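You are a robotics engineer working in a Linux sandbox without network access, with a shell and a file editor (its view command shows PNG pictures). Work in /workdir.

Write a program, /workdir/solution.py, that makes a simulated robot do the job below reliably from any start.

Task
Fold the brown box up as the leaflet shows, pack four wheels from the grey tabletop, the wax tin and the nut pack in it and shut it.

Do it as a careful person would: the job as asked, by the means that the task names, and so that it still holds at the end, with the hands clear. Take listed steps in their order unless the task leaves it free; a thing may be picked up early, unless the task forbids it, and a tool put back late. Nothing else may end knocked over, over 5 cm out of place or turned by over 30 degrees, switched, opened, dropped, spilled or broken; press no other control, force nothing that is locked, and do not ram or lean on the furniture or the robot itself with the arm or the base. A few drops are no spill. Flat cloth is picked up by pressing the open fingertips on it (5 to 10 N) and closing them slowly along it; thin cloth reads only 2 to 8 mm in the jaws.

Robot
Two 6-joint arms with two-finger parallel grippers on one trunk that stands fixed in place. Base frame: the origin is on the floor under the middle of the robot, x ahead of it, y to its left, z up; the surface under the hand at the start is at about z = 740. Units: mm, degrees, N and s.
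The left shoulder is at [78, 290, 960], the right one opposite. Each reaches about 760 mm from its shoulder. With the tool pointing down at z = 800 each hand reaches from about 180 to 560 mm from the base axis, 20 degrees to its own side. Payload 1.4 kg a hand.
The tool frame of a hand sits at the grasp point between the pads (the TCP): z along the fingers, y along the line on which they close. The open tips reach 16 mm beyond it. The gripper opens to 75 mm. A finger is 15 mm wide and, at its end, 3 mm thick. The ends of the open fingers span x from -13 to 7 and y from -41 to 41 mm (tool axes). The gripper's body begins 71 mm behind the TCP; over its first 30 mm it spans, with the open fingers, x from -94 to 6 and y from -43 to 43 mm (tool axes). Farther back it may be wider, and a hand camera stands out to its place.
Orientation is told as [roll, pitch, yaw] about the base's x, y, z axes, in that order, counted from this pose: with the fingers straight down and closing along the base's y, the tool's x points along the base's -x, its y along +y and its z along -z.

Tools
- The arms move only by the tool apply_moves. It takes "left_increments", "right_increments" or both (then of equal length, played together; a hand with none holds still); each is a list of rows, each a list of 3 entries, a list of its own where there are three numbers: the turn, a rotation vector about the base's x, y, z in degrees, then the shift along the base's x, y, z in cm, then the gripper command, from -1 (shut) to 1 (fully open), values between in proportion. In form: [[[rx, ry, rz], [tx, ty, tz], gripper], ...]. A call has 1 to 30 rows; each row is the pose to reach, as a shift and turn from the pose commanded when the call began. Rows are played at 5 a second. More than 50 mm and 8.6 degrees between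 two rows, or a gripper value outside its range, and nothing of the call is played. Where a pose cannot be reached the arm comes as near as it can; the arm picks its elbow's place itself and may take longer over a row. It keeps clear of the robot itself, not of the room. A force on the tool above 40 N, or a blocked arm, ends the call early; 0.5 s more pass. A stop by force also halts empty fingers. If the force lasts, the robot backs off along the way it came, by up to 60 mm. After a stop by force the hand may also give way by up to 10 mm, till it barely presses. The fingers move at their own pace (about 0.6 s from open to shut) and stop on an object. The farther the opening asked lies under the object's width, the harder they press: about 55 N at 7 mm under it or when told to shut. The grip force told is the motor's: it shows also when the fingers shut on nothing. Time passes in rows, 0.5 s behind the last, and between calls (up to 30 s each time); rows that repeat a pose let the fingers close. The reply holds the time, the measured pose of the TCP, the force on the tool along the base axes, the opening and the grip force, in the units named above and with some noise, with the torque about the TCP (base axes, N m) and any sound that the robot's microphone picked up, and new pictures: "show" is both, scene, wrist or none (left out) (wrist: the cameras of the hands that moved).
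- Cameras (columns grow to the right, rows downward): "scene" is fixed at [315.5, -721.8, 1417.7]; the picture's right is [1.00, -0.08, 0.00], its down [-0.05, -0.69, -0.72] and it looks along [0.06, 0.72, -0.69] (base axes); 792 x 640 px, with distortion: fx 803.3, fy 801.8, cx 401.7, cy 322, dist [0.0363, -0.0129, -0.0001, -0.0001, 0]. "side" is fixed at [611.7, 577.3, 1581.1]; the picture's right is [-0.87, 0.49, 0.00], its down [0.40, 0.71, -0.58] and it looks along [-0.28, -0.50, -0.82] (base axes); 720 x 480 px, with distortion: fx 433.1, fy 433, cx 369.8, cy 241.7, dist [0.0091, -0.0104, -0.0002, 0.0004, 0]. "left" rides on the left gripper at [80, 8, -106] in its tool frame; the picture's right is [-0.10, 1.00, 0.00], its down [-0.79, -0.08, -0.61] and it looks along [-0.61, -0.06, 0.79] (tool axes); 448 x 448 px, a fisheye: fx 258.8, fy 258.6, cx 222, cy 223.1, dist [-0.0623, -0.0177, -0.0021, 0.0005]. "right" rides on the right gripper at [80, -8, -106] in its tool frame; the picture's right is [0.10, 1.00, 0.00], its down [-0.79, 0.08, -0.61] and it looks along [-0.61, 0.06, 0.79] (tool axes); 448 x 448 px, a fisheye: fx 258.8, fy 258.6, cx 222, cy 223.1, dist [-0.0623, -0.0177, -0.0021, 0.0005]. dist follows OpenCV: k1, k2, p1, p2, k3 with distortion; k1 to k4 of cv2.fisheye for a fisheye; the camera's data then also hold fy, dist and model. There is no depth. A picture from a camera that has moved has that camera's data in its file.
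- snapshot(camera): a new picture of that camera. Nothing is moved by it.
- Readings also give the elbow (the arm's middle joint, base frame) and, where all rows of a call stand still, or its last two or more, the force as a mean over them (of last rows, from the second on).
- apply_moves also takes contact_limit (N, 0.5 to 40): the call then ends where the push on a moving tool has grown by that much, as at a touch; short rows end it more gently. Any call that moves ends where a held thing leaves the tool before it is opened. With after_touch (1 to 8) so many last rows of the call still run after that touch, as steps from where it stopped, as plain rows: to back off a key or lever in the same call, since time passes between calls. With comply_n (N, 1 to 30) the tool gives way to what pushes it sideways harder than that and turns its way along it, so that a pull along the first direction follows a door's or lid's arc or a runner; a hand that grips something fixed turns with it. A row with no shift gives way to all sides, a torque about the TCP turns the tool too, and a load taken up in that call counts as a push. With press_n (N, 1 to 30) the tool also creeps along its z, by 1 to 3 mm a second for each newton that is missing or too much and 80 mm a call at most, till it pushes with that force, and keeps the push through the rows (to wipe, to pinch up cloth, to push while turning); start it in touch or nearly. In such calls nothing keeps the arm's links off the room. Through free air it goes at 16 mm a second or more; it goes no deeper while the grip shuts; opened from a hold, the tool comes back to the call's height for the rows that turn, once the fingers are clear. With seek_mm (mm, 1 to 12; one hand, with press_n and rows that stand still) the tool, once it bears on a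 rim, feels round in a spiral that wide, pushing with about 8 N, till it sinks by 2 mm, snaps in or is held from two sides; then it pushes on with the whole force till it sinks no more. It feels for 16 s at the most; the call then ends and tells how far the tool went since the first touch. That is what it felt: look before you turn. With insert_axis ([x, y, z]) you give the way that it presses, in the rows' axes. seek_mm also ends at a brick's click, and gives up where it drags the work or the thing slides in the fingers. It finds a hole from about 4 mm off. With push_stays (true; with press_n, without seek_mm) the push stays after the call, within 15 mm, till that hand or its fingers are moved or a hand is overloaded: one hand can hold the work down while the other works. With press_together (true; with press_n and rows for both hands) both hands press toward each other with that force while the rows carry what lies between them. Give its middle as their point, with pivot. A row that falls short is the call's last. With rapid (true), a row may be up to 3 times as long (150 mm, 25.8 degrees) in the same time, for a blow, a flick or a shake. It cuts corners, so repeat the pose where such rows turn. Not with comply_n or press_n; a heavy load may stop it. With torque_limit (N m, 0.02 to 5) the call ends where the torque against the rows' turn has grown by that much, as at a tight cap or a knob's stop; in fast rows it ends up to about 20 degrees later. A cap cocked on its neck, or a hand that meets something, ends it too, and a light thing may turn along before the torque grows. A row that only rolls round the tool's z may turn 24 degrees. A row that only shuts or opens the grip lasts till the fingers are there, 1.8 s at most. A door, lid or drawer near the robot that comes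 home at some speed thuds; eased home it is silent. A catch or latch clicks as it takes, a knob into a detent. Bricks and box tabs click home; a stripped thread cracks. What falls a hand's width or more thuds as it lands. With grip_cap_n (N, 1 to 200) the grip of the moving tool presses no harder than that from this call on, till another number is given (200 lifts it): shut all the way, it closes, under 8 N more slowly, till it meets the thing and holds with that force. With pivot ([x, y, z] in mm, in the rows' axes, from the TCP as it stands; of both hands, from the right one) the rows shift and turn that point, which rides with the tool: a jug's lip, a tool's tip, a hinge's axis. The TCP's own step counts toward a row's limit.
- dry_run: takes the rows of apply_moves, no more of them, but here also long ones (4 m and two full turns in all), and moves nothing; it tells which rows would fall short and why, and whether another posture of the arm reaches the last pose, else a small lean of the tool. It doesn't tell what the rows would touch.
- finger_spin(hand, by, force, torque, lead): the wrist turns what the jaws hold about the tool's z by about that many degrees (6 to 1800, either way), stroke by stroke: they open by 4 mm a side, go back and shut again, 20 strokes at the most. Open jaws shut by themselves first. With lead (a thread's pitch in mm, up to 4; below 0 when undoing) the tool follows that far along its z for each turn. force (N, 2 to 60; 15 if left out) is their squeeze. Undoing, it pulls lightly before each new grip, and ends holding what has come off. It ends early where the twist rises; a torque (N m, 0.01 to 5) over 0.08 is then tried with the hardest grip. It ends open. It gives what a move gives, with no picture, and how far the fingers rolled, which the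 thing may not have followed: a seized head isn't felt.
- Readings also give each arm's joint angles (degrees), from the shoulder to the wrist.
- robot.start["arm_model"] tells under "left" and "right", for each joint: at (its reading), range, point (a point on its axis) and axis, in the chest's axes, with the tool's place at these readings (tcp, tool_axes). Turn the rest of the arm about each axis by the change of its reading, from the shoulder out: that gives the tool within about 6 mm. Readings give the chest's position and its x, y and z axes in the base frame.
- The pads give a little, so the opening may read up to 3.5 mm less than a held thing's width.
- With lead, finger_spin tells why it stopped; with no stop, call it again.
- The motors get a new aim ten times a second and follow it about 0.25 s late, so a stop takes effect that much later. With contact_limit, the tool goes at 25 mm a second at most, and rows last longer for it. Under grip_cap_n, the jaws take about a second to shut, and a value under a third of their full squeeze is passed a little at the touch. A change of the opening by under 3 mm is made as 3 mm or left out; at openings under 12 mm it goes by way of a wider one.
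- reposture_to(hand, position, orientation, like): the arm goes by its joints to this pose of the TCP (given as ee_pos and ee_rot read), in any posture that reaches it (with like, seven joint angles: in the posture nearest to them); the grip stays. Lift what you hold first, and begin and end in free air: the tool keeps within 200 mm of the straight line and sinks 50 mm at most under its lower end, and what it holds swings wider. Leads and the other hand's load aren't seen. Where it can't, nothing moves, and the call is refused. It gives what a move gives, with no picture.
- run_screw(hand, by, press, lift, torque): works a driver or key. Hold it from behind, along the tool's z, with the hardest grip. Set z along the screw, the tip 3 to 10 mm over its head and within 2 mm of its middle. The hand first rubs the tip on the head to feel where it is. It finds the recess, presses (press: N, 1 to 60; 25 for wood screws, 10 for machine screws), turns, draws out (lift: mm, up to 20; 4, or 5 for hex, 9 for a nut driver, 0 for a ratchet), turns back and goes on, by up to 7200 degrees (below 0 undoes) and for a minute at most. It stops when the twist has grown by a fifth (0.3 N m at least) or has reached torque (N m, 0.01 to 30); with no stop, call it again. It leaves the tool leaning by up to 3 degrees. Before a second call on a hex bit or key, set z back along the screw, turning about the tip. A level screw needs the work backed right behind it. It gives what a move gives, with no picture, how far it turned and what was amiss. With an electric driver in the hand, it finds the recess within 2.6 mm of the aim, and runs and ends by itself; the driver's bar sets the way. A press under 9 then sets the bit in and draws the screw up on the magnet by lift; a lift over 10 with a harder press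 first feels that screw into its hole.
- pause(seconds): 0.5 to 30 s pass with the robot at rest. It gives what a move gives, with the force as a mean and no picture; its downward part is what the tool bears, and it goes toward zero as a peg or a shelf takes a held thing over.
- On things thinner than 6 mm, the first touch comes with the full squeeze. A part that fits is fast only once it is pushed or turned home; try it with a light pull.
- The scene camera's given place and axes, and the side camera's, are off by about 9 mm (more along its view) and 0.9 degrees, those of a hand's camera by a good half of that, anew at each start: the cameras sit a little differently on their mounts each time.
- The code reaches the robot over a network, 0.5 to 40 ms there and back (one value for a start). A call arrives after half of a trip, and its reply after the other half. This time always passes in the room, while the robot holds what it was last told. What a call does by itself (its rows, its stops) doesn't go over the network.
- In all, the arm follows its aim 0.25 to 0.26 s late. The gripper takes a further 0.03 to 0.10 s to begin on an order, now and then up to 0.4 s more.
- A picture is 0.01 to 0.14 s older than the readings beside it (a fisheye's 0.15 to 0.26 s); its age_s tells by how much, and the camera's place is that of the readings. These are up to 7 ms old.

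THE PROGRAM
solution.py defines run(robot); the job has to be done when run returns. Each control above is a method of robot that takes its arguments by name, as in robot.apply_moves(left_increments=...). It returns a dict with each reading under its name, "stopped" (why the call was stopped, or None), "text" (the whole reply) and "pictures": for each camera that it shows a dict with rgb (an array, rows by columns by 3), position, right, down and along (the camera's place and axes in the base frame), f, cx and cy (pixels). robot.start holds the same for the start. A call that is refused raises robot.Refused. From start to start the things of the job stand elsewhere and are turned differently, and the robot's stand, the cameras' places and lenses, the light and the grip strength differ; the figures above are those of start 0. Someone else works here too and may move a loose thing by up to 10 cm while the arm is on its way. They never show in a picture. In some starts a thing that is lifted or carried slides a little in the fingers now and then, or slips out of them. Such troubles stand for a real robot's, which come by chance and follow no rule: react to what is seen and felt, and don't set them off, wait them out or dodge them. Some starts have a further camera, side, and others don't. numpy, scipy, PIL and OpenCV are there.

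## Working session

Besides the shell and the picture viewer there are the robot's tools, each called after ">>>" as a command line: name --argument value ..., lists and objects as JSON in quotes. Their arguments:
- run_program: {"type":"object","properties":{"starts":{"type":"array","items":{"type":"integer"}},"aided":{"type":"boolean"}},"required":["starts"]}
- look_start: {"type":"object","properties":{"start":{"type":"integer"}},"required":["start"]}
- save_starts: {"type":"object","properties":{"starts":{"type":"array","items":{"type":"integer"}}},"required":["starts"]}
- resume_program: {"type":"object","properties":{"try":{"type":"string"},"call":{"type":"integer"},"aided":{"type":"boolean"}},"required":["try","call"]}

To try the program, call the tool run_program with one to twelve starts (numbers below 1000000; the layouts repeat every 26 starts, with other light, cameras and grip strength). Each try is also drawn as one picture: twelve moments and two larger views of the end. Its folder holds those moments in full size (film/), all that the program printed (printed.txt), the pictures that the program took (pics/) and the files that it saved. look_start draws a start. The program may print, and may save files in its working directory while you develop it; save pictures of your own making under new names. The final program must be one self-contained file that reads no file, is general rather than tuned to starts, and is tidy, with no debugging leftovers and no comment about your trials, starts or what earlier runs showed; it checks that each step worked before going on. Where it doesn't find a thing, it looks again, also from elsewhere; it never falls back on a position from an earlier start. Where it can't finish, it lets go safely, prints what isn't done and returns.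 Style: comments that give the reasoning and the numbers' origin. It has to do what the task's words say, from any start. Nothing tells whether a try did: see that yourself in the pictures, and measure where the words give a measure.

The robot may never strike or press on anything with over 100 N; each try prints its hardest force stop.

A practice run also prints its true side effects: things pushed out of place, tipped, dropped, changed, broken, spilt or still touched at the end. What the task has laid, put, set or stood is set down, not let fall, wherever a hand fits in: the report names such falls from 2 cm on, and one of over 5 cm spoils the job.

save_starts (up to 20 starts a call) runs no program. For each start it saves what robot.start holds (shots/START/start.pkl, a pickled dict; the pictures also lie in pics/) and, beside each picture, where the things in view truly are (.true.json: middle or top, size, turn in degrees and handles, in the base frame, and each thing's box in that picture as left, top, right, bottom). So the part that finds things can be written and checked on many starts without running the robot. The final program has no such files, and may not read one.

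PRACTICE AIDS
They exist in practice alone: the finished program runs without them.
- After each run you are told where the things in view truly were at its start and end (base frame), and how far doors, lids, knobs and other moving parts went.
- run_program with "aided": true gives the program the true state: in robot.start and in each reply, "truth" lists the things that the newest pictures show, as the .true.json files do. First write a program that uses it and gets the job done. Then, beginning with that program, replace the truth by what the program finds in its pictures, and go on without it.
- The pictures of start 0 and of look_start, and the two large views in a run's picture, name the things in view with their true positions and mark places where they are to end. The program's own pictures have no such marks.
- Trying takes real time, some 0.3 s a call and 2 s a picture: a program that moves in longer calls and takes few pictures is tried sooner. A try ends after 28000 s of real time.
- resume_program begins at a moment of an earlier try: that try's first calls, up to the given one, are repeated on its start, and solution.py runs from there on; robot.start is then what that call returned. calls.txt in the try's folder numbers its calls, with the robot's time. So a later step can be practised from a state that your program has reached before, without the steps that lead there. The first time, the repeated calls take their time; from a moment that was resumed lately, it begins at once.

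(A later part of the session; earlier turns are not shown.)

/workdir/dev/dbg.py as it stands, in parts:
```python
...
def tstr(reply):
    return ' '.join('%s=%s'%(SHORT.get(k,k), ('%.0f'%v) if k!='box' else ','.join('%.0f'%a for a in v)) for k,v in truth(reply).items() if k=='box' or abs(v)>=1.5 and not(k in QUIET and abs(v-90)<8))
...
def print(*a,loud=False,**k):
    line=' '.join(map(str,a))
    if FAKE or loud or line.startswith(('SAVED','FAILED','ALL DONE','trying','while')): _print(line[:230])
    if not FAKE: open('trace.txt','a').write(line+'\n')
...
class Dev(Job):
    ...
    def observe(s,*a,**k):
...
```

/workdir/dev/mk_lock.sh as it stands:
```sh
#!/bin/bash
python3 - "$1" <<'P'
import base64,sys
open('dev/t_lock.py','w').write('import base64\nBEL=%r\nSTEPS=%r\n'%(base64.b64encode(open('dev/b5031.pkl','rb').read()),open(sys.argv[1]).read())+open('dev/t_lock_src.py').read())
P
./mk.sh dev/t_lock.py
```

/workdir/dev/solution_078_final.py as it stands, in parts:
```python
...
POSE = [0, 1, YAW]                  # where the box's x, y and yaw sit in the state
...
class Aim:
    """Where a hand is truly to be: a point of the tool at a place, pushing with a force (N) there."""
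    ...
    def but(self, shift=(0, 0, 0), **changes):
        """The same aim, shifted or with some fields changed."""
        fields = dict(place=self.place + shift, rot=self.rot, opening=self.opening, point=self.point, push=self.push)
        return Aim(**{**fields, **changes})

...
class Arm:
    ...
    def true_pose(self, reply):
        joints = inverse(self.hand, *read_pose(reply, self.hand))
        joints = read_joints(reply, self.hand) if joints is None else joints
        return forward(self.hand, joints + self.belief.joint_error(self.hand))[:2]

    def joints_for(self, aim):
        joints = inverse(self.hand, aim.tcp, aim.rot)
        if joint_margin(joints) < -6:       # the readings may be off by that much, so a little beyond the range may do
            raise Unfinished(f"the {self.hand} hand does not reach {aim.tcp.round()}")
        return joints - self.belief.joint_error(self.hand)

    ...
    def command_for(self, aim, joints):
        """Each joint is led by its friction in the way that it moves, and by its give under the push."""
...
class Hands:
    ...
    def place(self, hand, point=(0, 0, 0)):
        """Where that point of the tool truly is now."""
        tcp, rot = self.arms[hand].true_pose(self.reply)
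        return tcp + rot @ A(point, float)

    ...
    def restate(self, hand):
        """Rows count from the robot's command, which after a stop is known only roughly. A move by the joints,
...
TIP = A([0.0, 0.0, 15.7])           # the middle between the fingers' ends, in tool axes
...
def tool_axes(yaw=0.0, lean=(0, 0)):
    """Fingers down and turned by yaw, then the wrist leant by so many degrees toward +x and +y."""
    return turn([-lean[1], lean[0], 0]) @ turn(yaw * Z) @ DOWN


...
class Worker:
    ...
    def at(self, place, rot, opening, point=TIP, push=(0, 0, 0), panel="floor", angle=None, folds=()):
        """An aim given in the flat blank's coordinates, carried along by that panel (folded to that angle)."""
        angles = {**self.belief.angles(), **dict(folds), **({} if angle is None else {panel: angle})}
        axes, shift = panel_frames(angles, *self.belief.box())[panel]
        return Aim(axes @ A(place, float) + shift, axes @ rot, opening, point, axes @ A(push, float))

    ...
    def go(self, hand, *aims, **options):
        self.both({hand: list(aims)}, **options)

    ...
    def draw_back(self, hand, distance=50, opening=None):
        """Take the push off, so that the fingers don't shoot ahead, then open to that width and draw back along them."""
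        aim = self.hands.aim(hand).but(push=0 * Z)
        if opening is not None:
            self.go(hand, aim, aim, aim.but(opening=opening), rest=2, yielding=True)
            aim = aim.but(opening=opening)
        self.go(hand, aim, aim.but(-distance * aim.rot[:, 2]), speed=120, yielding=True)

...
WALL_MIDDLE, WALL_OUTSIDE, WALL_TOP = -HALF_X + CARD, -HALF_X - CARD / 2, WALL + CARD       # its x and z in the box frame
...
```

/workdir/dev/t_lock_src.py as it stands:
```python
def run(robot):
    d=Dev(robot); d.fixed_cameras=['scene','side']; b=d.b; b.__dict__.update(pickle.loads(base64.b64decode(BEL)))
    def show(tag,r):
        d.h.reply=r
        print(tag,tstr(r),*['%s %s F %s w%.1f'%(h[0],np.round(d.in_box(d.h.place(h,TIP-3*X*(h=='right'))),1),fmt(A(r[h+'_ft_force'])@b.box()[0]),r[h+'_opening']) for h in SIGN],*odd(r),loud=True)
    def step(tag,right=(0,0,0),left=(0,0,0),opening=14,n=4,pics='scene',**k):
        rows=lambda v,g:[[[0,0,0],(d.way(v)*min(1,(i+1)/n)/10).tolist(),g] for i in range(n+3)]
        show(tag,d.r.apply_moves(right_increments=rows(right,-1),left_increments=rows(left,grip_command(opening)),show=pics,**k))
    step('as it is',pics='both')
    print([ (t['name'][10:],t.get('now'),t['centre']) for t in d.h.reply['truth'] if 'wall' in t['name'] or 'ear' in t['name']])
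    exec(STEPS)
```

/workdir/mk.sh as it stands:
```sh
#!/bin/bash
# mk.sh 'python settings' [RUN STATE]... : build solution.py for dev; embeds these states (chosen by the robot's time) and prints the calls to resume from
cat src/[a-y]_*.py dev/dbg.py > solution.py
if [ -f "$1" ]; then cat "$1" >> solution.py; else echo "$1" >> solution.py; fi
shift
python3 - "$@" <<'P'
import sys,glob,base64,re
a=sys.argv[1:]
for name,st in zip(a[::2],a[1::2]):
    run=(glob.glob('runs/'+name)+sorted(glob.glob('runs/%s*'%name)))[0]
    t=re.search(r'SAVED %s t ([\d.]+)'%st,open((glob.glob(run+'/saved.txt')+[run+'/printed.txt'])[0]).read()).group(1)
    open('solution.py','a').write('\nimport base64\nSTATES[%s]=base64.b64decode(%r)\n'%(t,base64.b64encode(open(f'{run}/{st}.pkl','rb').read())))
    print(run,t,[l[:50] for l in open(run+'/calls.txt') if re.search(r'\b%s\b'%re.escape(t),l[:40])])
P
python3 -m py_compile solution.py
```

```bash
cd /workdir; cat runs/081_start5031/printed.txt | cut -c1-900; ls runs/081_start5031/pics | head -40; cat dev/mont.py
```

```text
as it is box=423,-86,742,-52,0 F=90 I=108 T=70 feR=90 feL=90 sR=88 sL=88 l [-96.4  24.9  18.3] F 1,-0,0 w13.6 r [-74.7 -95.4  53.4] F -2,1,25 w0.0
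open 17 box=423,-86,742,-52,0 I=108 F=90 T=70 feR=90 feL=90 sR=88 sL=88 l [-95.2  25.3  17.9] F 0,1,1 w16.6 r [-74.7 -95.4  53.4] F -1,2,25 w0.0
open 21 box=423,-86,742,-52,0 F=90 I=108 T=70 feR=90 feL=90 sR=88 sL=88 l [-96.6  25.2  18.1] F -3,-0,-0 w20.6 r [-74.7 -95.4  53.4] F 0,2,25 w0.0
shut box=423,-86,742,-52,0 F=90 I=110 T=70 feR=90 feL=90 sR=88 sL=88 l [-97.   24.9  18.4] F -2,0,0 w8.4 r [-74.3 -95.5  53.4] F -0,1,25 w0.0
open 14 box=423,-86,742,-52,0 F=90 I=108 T=70 feR=90 feL=90 sR=88 sL=88 l [-95.8  25.1  17. ] F 2,1,-0 w14.4 r [-74.6 -95.5  53.4] F -1,2,26 w0.0
298_left.json
298_left.png
298_right.json
298_right.png
298_scene.json
298_scene.png
299_left.json
299_left.png
299_right.json
299_right.png
299_scene.json
299_scene.png
300_left.json
300_left.png
300_right.json
300_right.png
300_scene.json
300_scene.png
301_left.json
301_left.png
301_right.json
301_right.png
301_scene.json
301_scene.png
302_scene.json
302_scene.png
import sys,glob,os
from PIL import Image, ImageDraw
# mont.py run cols scale item[:crop] ...
run=sorted(glob.glob('runs/%s*'%sys.argv[1]))[-1]; cols=int(sys.argv[2]); w=int(sys.argv[3])
ims=[]
crop=None
for it in sys.argv[4:]:
    if it.startswith('c='):
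        crop=tuple(map(int,it[2:].split(','))) if len(it)>2 else None; continue
    fs=sorted(glob.glob(run+'/pics/'+it+'.png') or glob.glob(run+'/'+it+'.png'))
    for f in fs:
        im=Image.open(f).convert('RGB')
        if crop: im=im.crop(crop)
        im=im.resize((w,int(im.height*w/im.width)),Image.LANCZOS)
        ImageDraw.Draw(im).text((3,3),os.path.basename(f)[:-4],fill=(255,255,0)); ims.append(im)
h=max(i.height for i in ims); rows=(len(ims)+cols-1)//cols
W=Image.new('RGB',(cols*w,rows*h))
for i,im in enumerate(ims): W.paste(im,(i%cols*w,i//cols*h))
W.save('dev/v.png'); print(W.size)
```

```bash
cd /workdir; cat src/c_move.py
```

```text
# ---------------------------------------------------------------- moving the hands

def grip_command(opening):
    return float(np.clip(opening / 37.5 - 1, -1, 1))


class Aim:
    """Where a hand is truly to be: a point of the tool at a place, pushing with a force (N) there."""

    def __init__(self, place, rot, opening, point=(0, 0, 0), push=(0, 0, 0)):
        self.place, self.rot, self.opening = A(place, float), rot, opening
        self.point, self.push = A(point, float), A(push, float)

    @property
    def tcp(self):
        return self.place - self.rot @ self.point

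    @property
    def balls(self):
        balls = hand_spheres(self.opening)
        return np.c_[balls[:, :3] @ self.rot.T + self.tcp, balls[:, 3]]

    @property
    def lowest(self):
        return (self.balls[:, 2] - self.balls[:, 3]).min()

    def but(self, shift=(0, 0, 0), **changes):
        """The same aim, shifted or with some fields changed."""
        fields = dict(place=self.place + shift, rot=self.rot, opening=self.opening, point=self.point, push=self.push)
        return Aim(**{**fields, **changes})

    def turned(self, vector, centre):
        swing = turn(vector)
        return self.but(place=centre + swing @ (self.place - centre), rot=swing @ self.rot)

    def toward(self, goal, share):
        start = self.tcp + self.rot @ goal.point
        return Aim(start + share * (goal.place - start), turn(share * turn_vector(goal.rot @ self.rot.T)) @ self.rot,
                   self.opening + share * (goal.opening - self.opening), goal.point, self.push + share * (goal.push - self.push))


class Arm:
    """Turns true aims into commands: undoes the reading error, and leads by friction and by the push wanted."""

    def __init__(self, hand, belief, reply):
        self.hand, self.belief = hand, belief
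        self.restart(reply, reply[hand + "_opening"])

    def restart(self, reply, opening):
        """At the start and after a stop the robot's command is where the arm stands."""
        self.command = read_pose(reply, self.hand)
        self.joints, self.lead = read_joints(reply, self.hand), np.zeros(6)
        self.aim = Aim(*self.true_pose(reply), opening)

    def true_pose(self, reply):
        joints = inverse(self.hand, *read_pose(reply, self.hand))
        joints = read_joints(reply, self.hand) if joints is None else joints
        return forward(self.hand, joints + self.belief.joint_error(self.hand))[:2]

    def joints_for(self, aim):
        joints = inverse(self.hand, aim.tcp, aim.rot)
        if joint_margin(joints) < -6:       # the readings may be off by that much, so a little beyond the range may do
            raise Unfinished(f"the {self.hand} hand does not reach {aim.tcp.round()}")
        return joints - self.belief.joint_error(self.hand)

    def force_for(self, miss):
        """The push that it takes to move the aim's point so much farther against the joints' give."""
        _, _, pivots, axes = forward(self.hand, self.joints)
        levers = np.cross(axes, self.aim.place - pivots)
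        return np.linalg.solve(levers.T @ (levers / JOINT_STIFFNESS[:, None]) / 1000, miss)

    def command_for(self, aim, joints):
        """Each joint is led by its friction in the way that it moves, and by its give under the push."""
        self.lead = np.clip(self.lead + 4 * (joints - self.joints), -JOINT_LAG, JOINT_LAG)
        self.joints, self.aim = joints, aim
        _, _, pivots, axes = forward(self.hand, joints + self.belief.joint_error(self.hand))
        torques = rows_dot(np.cross(aim.place - pivots, aim.push), axes) / 1000
        wanted = joints + self.lead + np.degrees(torques / JOINT_STIFFNESS)
        return *forward(self.hand, np.clip(wanted, JOINT_RANGE[:, 0], JOINT_RANGE[:, 1]))[:2], aim.opening


class Hands:
    """Plays paths of aims on the robot, and keeps its newest reply."""

    def __init__(self, robot, belief):
        self.robot, self.belief, self.reply, self.trouble = robot, belief, robot.start, None
        self.arms = {hand: Arm(hand, belief, self.reply) for hand in SIGN}
        self.stopped, self.clicks = set(), 0

    def aim(self, hand):
        return self.arms[hand].aim

    def place(self, hand, point=(0, 0, 0)):
        """Where that point of the tool truly is now."""
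        tcp, rot = self.arms[hand].true_pose(self.reply)
        return tcp + rot @ A(point, float)

    def move(self, paths, speed=60, rest=0, show="none", **options):
        """Take each hand through its aims, in step, at up to speed mm/s. Returns whether nothing stopped them."""
        aims = {hand: [self.aim(hand)] for hand in paths}
        for k in range(max(map(len, paths.values()))):
            legs = {hand: (aims[hand][-1], path[min(k, len(path) - 1)]) for hand, path in paths.items()}
            count = int(np.ceil(max(self.rows_needed(*leg, speed) for leg in legs.values())))
            for hand, (start, goal) in legs.items():
                aims[hand] += [start.toward(goal, i / count) for i in range(1, count + 1)]
        joints = {hand: [self.arms[hand].joints_for(aim) for aim in aims[hand][1:]] for hand in paths}      # all must be in reach
        rows = {hand: list(map(self.arms[hand].command_for, aims[hand][1:], joints[hand])) for hand in paths}
        return self.play({hand: rows[hand] + rows[hand][-1:] * rest for hand in paths}, show, options)

    @staticmethod
    def rows_needed(start, goal, speed):
        """At five rows a second; a row adds at most 5 N, 7 degrees and the 25 mm that the jaws manage in that time."""
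        return max(1, np.linalg.norm(goal.tcp - start.tcp) / (speed / 5), np.linalg.norm(goal.push - start.push) / 5,
                   np.linalg.norm(turn_vector(goal.rot @ start.rot.T)) / min(7, speed / 10), abs(goal.opening - start.opening) / 25)

    def play(self, rows, show, options):
        """Send the rows, split so that no step passes 50 mm or 8.6 degrees and no call has over 30."""
        fine, last = {hand: [] for hand in rows}, {hand: self.arms[hand].command for hand in rows}
        for k in range(len(next(iter(rows.values())))):
            steps = {hand: (rows[hand][k][0] - last[hand][0], turn_vector(rows[hand][k][1] @ last[hand][1].T)) for hand in rows}
            parts = 1 + int(max(max(np.linalg.norm(shift) / 45, np.linalg.norm(swing) / 8) for shift, swing in steps.values()))
            for hand, (shift, swing) in steps.items():
                fine[hand] += [(last[hand][0] + shift * i / parts, turn(swing * i / parts) @ last[hand][1], rows[hand][k][2])
                               for i in range(1, parts + 1)]
                last[hand] = rows[hand][k]
        total = len(next(iter(fine.values())))
        for first in range(0, total, 30):
            call = {}
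            for hand in fine:
                tcp, rot = self.arms[hand].command
                call[hand + "_increments"] = [[turn_vector(r @ rot.T).tolist(), ((p - tcp) / 10).tolist(), grip_command(opening)]
                                              for p, r, opening in fine[hand][first:first + 30]]
                self.arms[hand].command = fine[hand][first:first + 30][-1][:2]
            self.trouble = self.send(**call, show=show if first + 30 >= total else "none", **options)
            if self.trouble:
                self.stopped = set(SIGN)
                for hand, arm in self.arms.items():
                    arm.restart(self.reply, fine[hand][first][2] if hand in fine else arm.aim.opening)
                return False
        return True

    def send(self, **call):
        """Returns why the call ended early, if it did."""
        try:
            self.reply = self.robot.apply_moves(**call)
        except self.robot.Refused as refusal:
            return f"it was refused ({refusal})"
        self.clicks += str(self.reply.get("heard")).count("click")
        return self.reply["stopped"] or "; ".join(line for line in self.reply["text"].splitlines() if "out of reach" in line)

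    def restate(self, hand):
        """Rows count from the robot's command, which after a stop is known only roughly. A move by the joints,
        in free air and to where the hand is meant to be anyway, sets it exactly. If refused, it waits for next time."""
        if hand in self.stopped:
            tcp, rot = self.arms[hand].command
            angles = Rotation.from_matrix(rot @ DOWN.T).as_euler("xyz", degrees=True)
            with suppress(self.robot.Refused):
                self.reply = self.robot.reposture_to(hand=hand, position=tcp.tolist(), orientation=angles.tolist(),
                                                     like=self.reply[hand + "_joint angles"])
                self.stopped.remove(hand)

    def look(self, names):
        """New views from these cameras, taken at rest."""
        views = []
        for name in names:
            if name not in self.reply["pictures"]:
                self.reply = {**self.reply, "pictures": {**self.reply["pictures"], **self.robot.snapshot(camera=name)["pictures"]}}
            if name in SIGN:
                self.belief.arm_has_moved(name, read_joints(self.reply, name))
            views.append(self.belief.view(name, self.reply))
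        return views
```

```bash
cd /workdir; python3 dev/mont.py 081 3 520 298_left 298_right c=330,230,630,530 298_scene c= 300_left 300_right c=330,230,630,530 300_scene
```

```text
(1560, 1040)
```

View /workdir/dev/v.png

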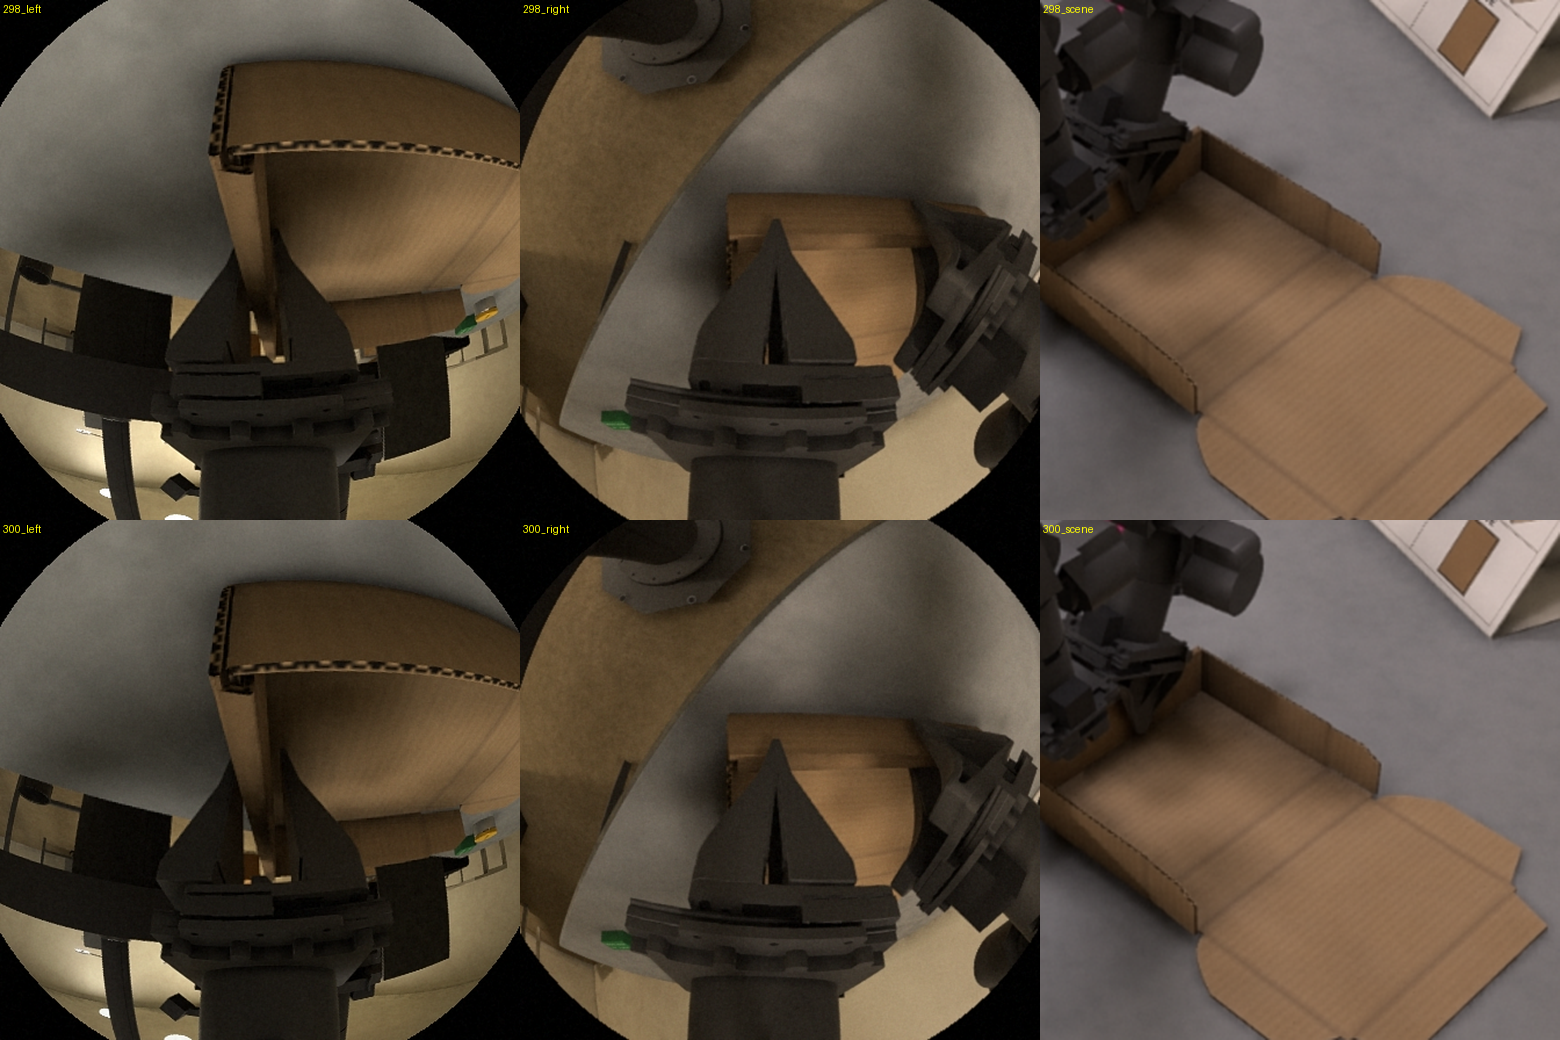

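```bash
cd /workdir; cat > dev/steps2.txt <<'E'
step('shut',opening=0,grip_cap_n=7)
step('lift',right=(0,0,35),opening=0,n=6)
step('in 5',right=(5,0,0),opening=0,pics='wrist')
step('down',right=(0,0,-35),opening=0,n=8)
step('open',opening=14,grip_cap_n=30,pics='wrist')
step('shut',opening=0,grip_cap_n=7)
step('lift',right=(0,0,35),opening=0,n=6)
step('in 5',right=(5,0,0),opening=0,pics='wrist')
step('down',right=(0,0,-35),opening=0,n=8)
step('open',opening=14,grip_cap_n=30,pics='wrist')
E
dev/mk_lock.sh dev/steps2.txt; grep -n "^TIP\|^JOINT_ST\|^JOINT_LAG\|^HALF_X\|^WALL\|^CARD" src/a_geom.py
```

```text
71:JOINT_STIFFNESS = A([80, 80, 80, 10, 10, 10], float)        # N m / rad, measured by leaning on the table
72:JOINT_LAG = A([0.17, 0.70, 0.42, 0.28, 0.35, 0.33])         # degrees by which friction stops a joint short
131:CARD = 3.0
132:HALF_X, HALF_Y, WALL = 81.5, 111.5, 50.0    # floor creases, and the height of a wall above its crease
```

>>> resume_program --try "079_start5031" --call 251 --aided true

```text
start 5031: the program ran to its end; ended at 560 s after 11 calls; force stops 0; side effects: tyre box front is still touched; tyre box inner is still touched; picture: runs/082_start5031/film.png
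truly, at the start (base frame, mm): brown box middle [401.0, -60.0, 741.0], turned -107.0 degrees; wheel middle [578.0, 245.0, 754.0], turned -51.0 degrees; brown box inside top [403.0, -61.0, 743.0], turned -107.0 degrees; wheel middle [479.0, 235.0, 754.0], turned -101.0 degrees; wheel middle [563.0, 141.0, 754.0], turned -56.0 degrees; wheel middle [463.0, 153.0, 754.0], turned -89.0 degrees; wax tin middle [531.0, -391.0, 753.0], turned -110.0 degrees; nut pack middle [640.0, -337.0, 751.0], turned 19.0 degrees; brown box right side middle [361.0, -190.0, 741.0], turned to 0.0 degrees (shut 90.0, open 0.0); brown box right front ear middle [259.0, -158.0, 741.0], turned to -0.0 degrees (shut 90.0, open 0.0); brown box right back ear middle [462.0, -221.0, 741.0], turned to 0.0 degrees (shut 90.0, open 0.0); brown box front wall middle [300.0, -29.0, 741.0], turned to -0.0 degrees (shut 90.0, open 0.0); brown box wall top middle [273.0, -20.0, 741.0], turned to -0.0 degrees (shut 90.0, open 0.0); brown box back wall middle [503.0, -92.0, 741.0], turned to -0.0 degrees (shut 90.0, open 0.0); brown box inner wall middle [247.0, -12.0, 741.0], turned to -0.0 degrees (shut 90.0, open 0.0); brown box right lid wing middle [565.0, -243.0, 741.0], turned to 0.0 degrees (shut 90.0, open 0.0)
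truly, at the end (base frame, mm): brown box middle [418.0, -93.0, 742.0], turned -142.0 degrees; wheel middle [380.0, 230.0, 754.0], turned -83.0 degrees; brown box inside top [419.0, -94.0, 743.0], turned -142.0 degrees; wheel middle [417.0, 306.0, 754.0], turned -79.0 degrees; wheel middle [380.0, 385.0, 754.0], turned -44.0 degrees; wheel middle [479.0, 235.0, 754.0], turned -101.0 degrees; wax tin middle [416.0, -419.0, 753.0], turned -117.0 degrees; nut pack middle [352.0, -497.0, 751.0], turned 58.0 degrees; brown box inner wall middle [373.0, -36.0, 769.0], turned to 104.0 degrees (shut 90.0, open 0.0); brown box front wall middle [367.0, -29.0, 766.0], turned to 89.4 degrees (shut 90.0, open 0.0); brown box wall top middle [369.0, -31.0, 792.0], turned to 69.0 degrees (shut 90.0, open 0.0); brown box left front ear middle [434.0, 20.0, 767.0], turned to 89.6 degrees (shut 90.0, open 0.0); brown box right front ear middle [304.0, -83.0, 767.0], turned to 89.6 degrees (shut 90.0, open 0.0); brown box right side middle [330.0, -163.0, 766.0], turned to 88.2 degrees (shut 90.0, open 0.0); brown box left side middle [506.0, -23.0, 766.0], turned to 88.2 degrees (shut 90.0, open 0.0); brown box right back ear middle [395.0, -246.0, 766.0], turned to -2.6 degrees (shut 90.0, open 0.0)
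truly, parts that move: brown box right side turns from 90 (shut) to 0 (open) degrees: 0 at the start, 0 to 88.4 on the way, 88.2 at the end; brown box right front ear turns from 90 (shut) to 0 (open) degrees: -0 at the start, -0 to 89.6 on the way, 89.6 at the end; brown box right back ear turns from 90 (shut) to 0 (open) degrees: 0 at the start, -2.7 to 0 on the way, -2.6 at the end; brown box front wall turns from 90 (shut) to 0 (open) degrees: -0 at the start, -0 to 89.9 on the way, 89.4 at the end; brown box wall top turns from 90 (shut) to 0 (open) degrees: -0 at the start, -0 to 69.8 on the way, 69 at the end; brown box back wall turns from 90 (shut) to 0 (open) degrees: -0 at the start, -0.2 to -0 on the way, 0 at the end; brown box inner wall turns from 90 (shut) to 0 (open) degrees: -0 at the start, -0 to 109.3 on the way, 104 at the end; brown box right lid wing turns from 90 (shut) to 0 (open) degrees: 0 at the start, 0 to 0 on the way, 0 at the end
as it is box=423,-86,742,-52,0 F=90 I=108 T=70 feL=90 sR=88 sL=88 beR=-3 l [-96.4  24.9  18.3] F 1,-0,0 w13.6 r [-74.7 -95.4  53.4] F -2,1,25 w0.0
shut box=423,-87,742,-52,0 F=90 I=109 T=70 feL=90 sR=88 sL=88 beR=-3 l [-95.9  25.2  18.2] F -0,0,1 w10.3 r [-74.6 -95.4  53.4] F 0,1,25 w0.0
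lift box=415,-99,743,-50,1 F=90 I=109 T=69 feL=90 sR=88 sL=88 beR=-3 l [-91.8  12.1  19.3] F 1,-2,0 w10.1 r [ -69.4 -129.6   55.9] F -1,4,5 w0.0
in 5 box=417,-95,742,-52,0 F=90 I=109 T=69 feL=90 sR=88 sL=88 beR=-3 l [-93.1  17.6  18.9] F -1,-1,0 w10.0 r [ -59.8 -172.8   48.7] F -0,-0,2 w0.0
down box=418,-95,742,-52,0 F=90 I=109 T=69 feL=90 sR=88 sL=88 beR=-3 l [-93.3  18.   18.7] F 0,-1,-1 w10.0 r [ -59.7 -177.4   11.5] F -0,0,0 w0.0
open box=417,-94,741,-52,0 I=105 F=89 T=68 feL=90 sR=88 sL=88 beR=-3 l [-92.1  19.1  18.3] F 3,-1,1 w14.3 r [ -59.7 -177.5   11.4] F -1,0,0 w0.0
shut box=418,-94,742,-52,0 F=90 I=107 T=70 feL=90 sR=88 sL=88 beR=-3 l [-92.5  19.2  18.2] F 1,-1,0 w11.0 r [ -59.7 -177.7   11.3] F -0,-0,1 w0.0
lift box=418,-94,741,-52,0 F=90 I=107 T=70 feL=90 sR=88 sL=88 beR=-3 l [-92.6  19.4  18.2] F 1,0,1 w11.0 r [ -60.3 -184.7   40. ] F 0,0,-2 w0.0
in 5 box=418,-94,741,-52,0 F=90 I=107 T=70 feL=90 sR=88 sL=88 beR=-3 l [-92.6  19.4  18.2] F 1,0,1 w10.9 r [ -55.5 -184.7   41.2] F -1,0,-1 w0.0
down box=419,-94,741,-52,0 F=90 I=108 T=70 feL=90 sR=88 sL=88 beR=-3 l [-92.7  19.6  18.4] F 1,-0,0 w10.9 r [ -54.3 -179.    11.6] F -0,1,1 w0.0
open box=418,-93,742,-52,0 I=104 F=89 T=69 feL=90 feR=90 sR=88 sL=88 beR=-3 l [-92.8  20.1  18.4] F -1,-2,1 w14.3 r [ -54.2 -179.1   11.5] F -1,0,1 w0.0
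```

```bash
cd /workdir; sed -n 1,140p src/d_work.py | grep -n "def \|class " ; grep -n "def touch" -A14 src/d_work.py; grep -n "def withdraw" -A10 src/d_work.py; grep -n "def draw_back" -A8 src/d_work.py;  grep -n "def go(" -A8 src/d_work.py; grep -n "def both" -A12 src/d_work.py; grep -n "TIP" src/a_geom.py
```

```text
12:def gap_between(balls, others):
16:def heading(hand, place):
22:def tool_axes(yaw=0.0, lean=(0, 0)):
27:def leaning(yaw, lean):
32:class Worker:
35:    def __init__(self, robot):
41:    def at(self, place, rot, opening, point=TIP, push=(0, 0, 0), panel="floor", angle=None, folds=()):
47:    def way(self, vector):
51:    def in_box(self, place):
55:    def angle(self, crease):
58:    def opening(self, hand):
61:    def miss(self, hand):
66:    def tightness(self, hand, aim, obstacles=np.zeros((0, 3)), room=0):
85:    def go(self, hand, *aims, **options):
88:    def both(self, paths, yielding=False, **options):
102:    def travel(self, hand, goal, *then, height=None, **options):
108:        def gap(aim):
125:    def draw_back(self, hand, distance=50, opening=None):
133:    def is_home(self, hand, within=30):
136:    def go_home(self, hand):
158:    def touch(self, hand, aim):
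159-        """Come down on the aim's place and only then push: a blow at speed would stop the arm."""
160-        free = aim.but(push=0 * Z)
161-        self.travel(hand, free.but(70 * Z), free.but(12 * Z))
162-        self.go(hand, free.but(-4 * Z), speed=20)
163-        self.go(hand, aim.but(-Z))
164-
165-    # ----- looking
166-
167-    def look_from(self, hand, aim, **options):
168-        self.travel(hand, aim, rest=2, show="wrist", **options)
169-        return self.hands.look([hand])[0]
170-
171-    def look_at(self, hand, target, height=170):
172-        """Point the fingers at the target from the shoulder's side, as near as the box and the other arm allow.
141:    def withdraw(self, hand, distance=50, opening=None):
142-        self.draw_back(hand, distance, opening)
143-        self.go_home(hand)
144-
145-    def let_go(self):
146-        """After a mishap: open a little, draw back along the fingers and go home. The hand that holds the box goes
147-        last, since card that springs back against a finger would else hang on it."""
148-        for hand in (self.last_out, OTHER[self.last_out]):
149-            for _ in range(3):
150-                try:
151-                    if not self.is_home(hand):
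125:    def draw_back(self, hand, distance=50, opening=None):
126-        """Take the push off, so that the fingers don't shoot ahead, then open to that width and draw back along them."""
127-        aim = self.hands.aim(hand).but(push=0 * Z)
128-        if opening is not None:
129-            self.go(hand, aim, aim, aim.but(opening=opening), rest=2, yielding=True)
130-            aim = aim.but(opening=opening)
131-        self.go(hand, aim, aim.but(-distance * aim.rot[:, 2]), speed=120, yielding=True)
132-
133-    def is_home(self, hand, within=30):
85:    def go(self, hand, *aims, **options):
86-        self.both({hand: list(aims)}, **options)
87-
88-    def both(self, paths, yielding=False, **options):
89-        """Card that yields or snaps through is taken for a lost load or a blow, and stops the call.
90-        Where that is to be expected, go on from the nearest aim; only a third blow is a real obstacle."""
91-        first, blows = next(iter(paths)), 0
92-        for _ in range(8):
93-            if self.hands.move(paths, **options):
88:    def both(self, paths, yielding=False, **options):
89-        """Card that yields or snaps through is taken for a lost load or a blow, and stops the call.
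90-        Where that is to be expected, go on from the nearest aim; only a third blow is a real obstacle."""
91-        first, blows = next(iter(paths)), 0
92-        for _ in range(8):
93-            if self.hands.move(paths, **options):
94-                return
95-            blows += "left the tool" not in self.hands.trouble
96-            if not (yielding and self.hands.reply["stopped"]) or blows == 3:
97-                break
98-            done = np.argmin([np.linalg.norm(aim.tcp - self.hands.place(first)) for aim in paths[first]])
99-            paths = {hand: path[min(done, len(path) - 1):] for hand, path in paths.items()}
100-        raise Unfinished("a move was stopped: " + self.hands.trouble)
```

```bash
cd /workdir; grep -n "^TIP" src/*.py; cat > dev/steps3.txt <<'E'
arm=d.h.arms['right']; tcp,rot=arm.true_pose(d.h.reply)
aim=Aim(d.h.place('right',TIP-3*X),rot,0,TIP-3*X,-30*Z)
arm.command=arm.command_for(aim,arm.joints_for(aim))[:2]
d.h.arms['left'].aim=d.h.aim('left').but(opening=14)
def sh(tag): show(tag,d.h.reply)
d.go('left',d.h.aim('left').but(opening=0),grip_cap_n=7,rest=5,yielding=True)
d.draw_back('right',25); d.h.stopped={'right'}; d.h.restate('right')
def trial(dx,y,force):
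    top=d.at((WALL_MIDDLE+dx,y,WALL_TOP),tool_axes(0,(0,-10)),0,TIP-3*X,0*Z)
    d.go('right',top.but(20*Z),top.but(10*Z)); d.go('right',top.but(-4*Z),speed=20,rest=2,show='both'); sh('touch %s %s'%(dx,y))
    d.go('right',top.but(-Z,push=-force*Z),rest=3,yielding=True,show='both'); sh('push')
    d.go('left',d.h.aim('left').but(opening=14),grip_cap_n=30,rest=5,yielding=True,show='scene'); sh('open')
    d.go('left',d.h.aim('left').but(opening=0),grip_cap_n=7,rest=5,yielding=True,show='scene'); sh('shut')
    d.draw_back('right',20)
    return d.h.clicks
for a in ((0,-90,29),(5,-90,29),(9,-90,29),(3,-70,29)):
    if trial(*a): break
E
dev/mk_lock.sh dev/steps3.txt
```

```text
src/d_work.py:5:TIP = A([0.0, 0.0, 15.7])           # the middle between the fingers' ends, in tool axes
src/d_work.py:6:TIP_EDGE = TIP + 6.7 * X            # their edge on the camera's side, which comes down first when the wrist leans that way
```

>>> resume_program --try "079_start5031" --call 251 --aided true

```text
start 5031: the program crashed; ended at 542 s after 4 calls; force stops 0; side effects: tyre box front is still touched; tyre box inner is still touched; picture: runs/083_start5031/film.png
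truly, at the start (base frame, mm): brown box middle [401.0, -60.0, 741.0], turned -107.0 degrees; wheel middle [578.0, 245.0, 754.0], turned -51.0 degrees; brown box inside top [403.0, -61.0, 743.0], turned -107.0 degrees; wheel middle [479.0, 235.0, 754.0], turned -101.0 degrees; wheel middle [563.0, 141.0, 754.0], turned -56.0 degrees; wheel middle [463.0, 153.0, 754.0], turned -89.0 degrees; wax tin middle [531.0, -391.0, 753.0], turned -110.0 degrees; nut pack middle [640.0, -337.0, 751.0], turned 19.0 degrees; brown box right side middle [361.0, -190.0, 741.0], turned to 0.0 degrees (shut 90.0, open 0.0); brown box right front ear middle [259.0, -158.0, 741.0], turned to -0.0 degrees (shut 90.0, open 0.0); brown box right back ear middle [462.0, -221.0, 741.0], turned to 0.0 degrees (shut 90.0, open 0.0); brown box front wall middle [300.0, -29.0, 741.0], turned to -0.0 degrees (shut 90.0, open 0.0); brown box wall top middle [273.0, -20.0, 741.0], turned to -0.0 degrees (shut 90.0, open 0.0); brown box back wall middle [503.0, -92.0, 741.0], turned to -0.0 degrees (shut 90.0, open 0.0); brown box inner wall middle [247.0, -12.0, 741.0], turned to -0.0 degrees (shut 90.0, open 0.0); brown box right lid wing middle [565.0, -243.0, 741.0], turned to 0.0 degrees (shut 90.0, open 0.0)
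truly, at the end (base frame, mm): brown box middle [423.0, -92.0, 742.0], turned -140.0 degrees; wheel middle [380.0, 230.0, 754.0], turned -83.0 degrees; brown box inside top [424.0, -93.0, 743.0], turned -140.0 degrees; wheel middle [380.0, 385.0, 754.0], turned -44.0 degrees; wheel middle [479.0, 235.0, 754.0], turned -101.0 degrees; wax tin middle [416.0, -419.0, 753.0], turned -117.0 degrees; nut pack middle [352.0, -497.0, 751.0], turned 58.0 degrees; brown box front wall middle [371.0, -29.0, 766.0], turned to 89.8 degrees (shut 90.0, open 0.0); brown box inner wall middle [375.0, -34.0, 769.0], turned to 109.0 degrees (shut 90.0, open 0.0); brown box wall top middle [373.0, -31.0, 792.0], turned to 69.5 degrees (shut 90.0, open 0.0); brown box left front ear middle [437.0, 22.0, 767.0], turned to 89.6 degrees (shut 90.0, open 0.0); brown box right side middle [337.0, -163.0, 766.0], turned to 88.3 degrees (shut 90.0, open 0.0); brown box left side middle [509.0, -20.0, 766.0], turned to 88.3 degrees (shut 90.0, open 0.0); brown box back wall middle [491.0, -173.0, 742.0], turned to 0.0 degrees (shut 90.0, open 0.0); brown box right back ear middle [403.0, -246.0, 766.0], turned to -2.7 degrees (shut 90.0, open 0.0); brown box left back ear middle [577.0, -101.0, 766.0], turned to -1.0 degrees (shut 90.0, open 0.0)
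truly, parts that move: brown box right side turns from 90 (shut) to 0 (open) degrees: 0 at the start, 0 to 88.4 on the way, 88.3 at the end; brown box right front ear turns from 90 (shut) to 0 (open) degrees: -0 at the start, -0 to -0 on the way, -0 at the end; brown box right back ear turns from 90 (shut) to 0 (open) degrees: 0 at the start, -2.7 to 0 on the way, -2.7 at the end; brown box front wall turns from 90 (shut) to 0 (open) degrees: -0 at the start, -0 to 89.8 on the way, 89.8 at the end; brown box wall top turns from 90 (shut) to 0 (open) degrees: -0 at the start, -0 to 69.7 on the way, 69.5 at the end; brown box back wall turns from 90 (shut) to 0 (open) degrees: -0 at the start, -0.2 to -0 on the way, 0 at the end; brown box inner wall turns from 90 (shut) to 0 (open) degrees: -0 at the start, -0 to 109 on the way, 109 at the end; brown box right lid wing turns from 90 (shut) to 0 (open) degrees: 0 at the start, 0 to 0 on the way, 0 at the end
as it is box=423,-86,742,-52,0 F=90 I=108 T=70 feL=90 sR=88 sL=88 beR=-3 l [-96.4  24.9  18.3] F 1,-0,0 w13.6 r [-74.7 -95.4  53.4] F -2,1,25 w0.0
Traceback (most recent call last):
  File "solution.py", line 2155, in run
    exec(STEPS)
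    ~~~~^^^^^^^
  File "<string>", line 17, in <module>
  File "<string>", line 9, in trial
NameError: name 'd' is not defined. Did you mean: 'dx'?
```

```bash
cd /workdir; sed -i 's/exec(STEPS)/exec(STEPS,{**globals(),**locals()})/' dev/t_lock_src.py; grep -n "def tstr" -A16 dev/dbg.py; python3 - <<'E'
s=open('/workdir/dev/steps3.txt').read()
s=s.replace("def trial(dx,y,force):\n","def trial(dx,y,force):\n    d.observe(['right']); print('belief',b.x[POSE].round(1),tstr(d.h.reply),loud=True)\n")
open('/workdir/dev/steps3.txt','w').write(s)
E
dev/mk_lock.sh dev/steps3.txt
```

```text
19:def tstr(reply):
20-    return ' '.join('%s=%s'%(SHORT.get(k,k), ('%.0f'%v) if k!='box' else ','.join('%.0f'%a for a in v)) for k,v in truth(reply).items() if k=='box' or abs(v)>=1.5 and not(k in QUIET and abs(v-90)<8))
21-def odd(r):
22-    return [l[:200] for l in r['text'].split('\n') if l.strip() and not l.startswith(('time','stops so far','left_','right_','left joints','right joints','chest','truth')) and 'png' not in l and 'icture' not in l]
23-_print=print
24-def print(*a,loud=False,**k):
25-    line=' '.join(map(str,a))
26-    if FAKE or loud or line.startswith(('SAVED','FAILED','ALL DONE','trying','while')): _print(line[:230])
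27-    if not FAKE: open('trace.txt','a').write(line+'\n')
28-fmt=lambda v:','.join('%.0f'%x for x in v)
29-SHARE=[0]; _fit=Belief.fit
30-def _spyfit(s,v): SHARE[0]=_fit(s,v); return SHARE[0]
31-Belief.fit=_spyfit
32-FAULT=None; FAKE=False; QUIET=(); STATE=None; STATES={}; TRACE={}; STOP=None
33-SKIP=('go','roll','pinch','travel','draw_back','braced','follow','both','touch','withdraw','go_home','look_from','<lambda>','<listcomp>')
34-class Spy:
35-    "passes calls on; keeps the newest truth and counts the calls"
```

>>> resume_program --try "079_start5031" --call 251 --aided true

```text
start 5031: the program ran to its end; ended at 590 s after 24 calls; force stops 0; side effects: tyre box is still touched; tyre box front is still touched; tyre box inner is still touched; picture: runs/084_start5031/film.png
truly, at the start (base frame, mm): brown box middle [401.0, -60.0, 741.0], turned -107.0 degrees; wheel middle [578.0, 245.0, 754.0], turned -51.0 degrees; brown box inside top [403.0, -61.0, 743.0], turned -107.0 degrees; wheel middle [479.0, 235.0, 754.0], turned -101.0 degrees; wheel middle [563.0, 141.0, 754.0], turned -56.0 degrees; wheel middle [463.0, 153.0, 754.0], turned -89.0 degrees; wax tin middle [531.0, -391.0, 753.0], turned -110.0 degrees; nut pack middle [640.0, -337.0, 751.0], turned 19.0 degrees; brown box right side middle [361.0, -190.0, 741.0], turned to 0.0 degrees (shut 90.0, open 0.0); brown box right front ear middle [259.0, -158.0, 741.0], turned to -0.0 degrees (shut 90.0, open 0.0); brown box right back ear middle [462.0, -221.0, 741.0], turned to 0.0 degrees (shut 90.0, open 0.0); brown box front wall middle [300.0, -29.0, 741.0], turned to -0.0 degrees (shut 90.0, open 0.0); brown box wall top middle [273.0, -20.0, 741.0], turned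 to -0.0 degrees (shut 90.0, open 0.0); brown box back wall middle [503.0, -92.0, 741.0], turned to -0.0 degrees (shut 90.0, open 0.0); brown box inner wall middle [247.0, -12.0, 741.0], turned to -0.0 degrees (shut 90.0, open 0.0); brown box right lid wing middle [565.0, -243.0, 741.0], turned to 0.0 degrees (shut 90.0, open 0.0)
truly, at the end (base frame, mm): brown box middle [423.0, -93.0, 742.0], turned -140.0 degrees; wheel middle [380.0, 230.0, 754.0], turned -83.0 degrees; brown box inside top [424.0, -94.0, 744.0], turned -140.0 degrees; wheel middle [380.0, 385.0, 754.0], turned -44.0 degrees; wheel middle [479.0, 235.0, 754.0], turned -101.0 degrees; wax tin middle [416.0, -419.0, 753.0], turned -117.0 degrees; nut pack middle [352.0, -497.0, 751.0], turned 58.0 degrees; brown box front wall middle [371.0, -30.0, 766.0], turned to 89.5 degrees (shut 90.0, open 0.0); brown box inner wall middle [375.0, -35.0, 767.0], turned to 92.3 degrees (shut 90.0, open 0.0); brown box wall top middle [373.0, -32.0, 791.0], turned to 88.3 degrees (shut 90.0, open 0.0); brown box left front ear middle [436.0, 20.0, 766.0], turned to 89.6 degrees (shut 90.0, open 0.0); brown box right side middle [337.0, -164.0, 767.0], turned to 89.1 degrees (shut 90.0, open 0.0); brown box left side middle [509.0, -21.0, 767.0], turned to 89.1 degrees (shut 90.0, open 0.0); brown box back wall middle [491.0, -175.0, 743.0], turned to -0.8 degrees (shut 90.0, open 0.0); brown box right back ear middle [403.0, -246.0, 767.0], turned to -2.6 degrees (shut 90.0, open 0.0); brown box left back ear middle [577.0, -103.0, 767.0], turned to -0.9 degrees (shut 90.0, open 0.0)
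truly, parts that move: brown box right side turns from 90 (shut) to 0 (open) degrees: 0 at the start, 0 to 89.1 on the way, 89.1 at the end; brown box right front ear turns from 90 (shut) to 0 (open) degrees: -0 at the start, -0 to -0 on the way, -0 at the end; brown box right back ear turns from 90 (shut) to 0 (open) degrees: 0 at the start, -2.7 to 0 on the way, -2.6 at the end; brown box front wall turns from 90 (shut) to 0 (open) degrees: -0 at the start, -0 to 90 on the way, 89.5 at the end; brown box wall top turns from 90 (shut) to 0 (open) degrees: -0 at the start, -0 to 88.3 on the way, 88.3 at the end; brown box back wall turns from 90 (shut) to 0 (open) degrees: -0 at the start, -1.2 to -0 on the way, -0.8 at the end; brown box inner wall turns from 90 (shut) to 0 (open) degrees: -0 at the start, -0 to 110 on the way, 92.3 at the end; brown box right lid wing turns from 90 (shut) to 0 (open) degrees: 0 at the start, 0 to 0 on the way, 0 at the end
as it is box=423,-86,742,-52,0 F=90 I=108 T=70 feL=90 sR=88 sL=88 beR=-3 l [-96.4  24.9  18.3] F 1,-0,0 w13.6 r [-74.7 -95.4  53.4] F -2,1,25 w0.0
belief [439.5 -91.9 -50.9] box=423,-92,741,-50,0 F=90 I=109 T=69 feL=90 sL=88 sR=88
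touch 0 -90 box=423,-93,743,-50,1 F=90 I=110 T=70 feL=90 sR=88 sL=88 beR=-3 l [-96.5   8.   11.6] F -1,1,3 w8.6 r [-79.3 -90.5  59.3] F 2,-2,12 w0.0
push box=423,-93,743,-50,1 F=90 I=110 T=71 feL=90 sR=88 sL=88 beR=-3 l [-96.5   8.   11.6] F -1,1,3 w8.6 r [-75.5 -98.   53.6] F 1,1,29 w0.0
open box=423,-93,742,-50,1 F=90 I=108 T=70 feL=90 sR=88 sL=88 beR=-3 l [-95.6   9.6  11.3] F -0,0,3 w13.7 r [-75.6 -97.9  53.7] F 0,1,29 w0.0
shut box=423,-93,743,-50,1 F=90 I=109 T=71 feL=90 sR=88 sL=88 beR=-3 l [-96.2   9.5  11.3] F -1,0,3 w8.6 r [-75.6 -97.9  53.6] F -0,1,28 w0.0
belief [439.1 -93.1 -50.8] box=423,-93,743,-50,1 F=90 I=109 T=71 feL=90 sL=88 sR=88
touch 5 -90 box=423,-93,743,-50,1 F=90 I=109 T=71 feL=90 sR=88 sL=88 beR=-3 l [-97.4  10.2  11.5] F -2,0,1 w8.6 r [-73.6 -91.3  59.7] F 2,-3,12 w0.0
push box=423,-93,743,-50,1 F=90 I=109 T=72 feL=90 sR=88 sL=88 beR=-3 l [-97.5  10.3  11.4] F -1,-1,2 w8.6 r [-70.1 -98.6  54.3] F -0,-2,30 w0.0
open box=423,-93,742,-50,0 F=90 I=92 T=87 feL=90 sR=89 sL=89 beR=-3 l [-97.1  10.8  11.2] F -1,-0,1 w13.6 r [-69.  -98.7  52.5] F 1,-1,28 w0.0 heard: click, click
shut box=423,-93,742,-50,0 F=90 I=92 T=88 feL=90 sR=89 sL=89 beR=-3 l [-96.9  11.1  11.5] F 3,1,3 w9.0 r [-69.1 -98.7  52.5] F 0,-1,28 w0.0
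```

```bash
cd /workdir; ls runs/084_start5031/pics | grep right.png; cat runs/084_start5031/calls.txt | tail -26 | cut -c1-150
```

```text
299_right.png
305_right.png
308_right.png
309_right.png
315_right.png
318_right.png
319_right.png
250 533.0 s apply_moves
251 534.9 s apply_moves
252 536.9 s apply_moves
253 538.7 s apply_moves
254 540.8 s apply_moves
255 541.6 s reposture_to
256 541.6 s snapshot
257 541.7 s snapshot
258 546.5 s apply_moves
259 549.5 s apply_moves
260 556.1 s apply_moves
261 557.9 s apply_moves
262 560.3 s apply_moves
263 562.0 s apply_moves
264 564.0 s apply_moves
265 566.0 s apply_moves
266 566.0 s snapshot
267 566.0 s snapshot
268 570.7 s apply_moves
269 573.6 s apply_moves
270 580.4 s apply_moves
271 582.1 s apply_moves
272 584.5 s apply_moves
273 586.2 s apply_moves
274 588.2 s apply_moves
275 590.2 s apply_moves
```

```bash
cd /workdir; cp runs/081_start5031/pics/298_right.png runs/084_start5031/pics/298b_right.png; python3 dev/mont.py 084 3 480 c=140,130,300,290 298b_right 308_right 309_right 318_right 319_right
```

```text
(1440, 960)
```

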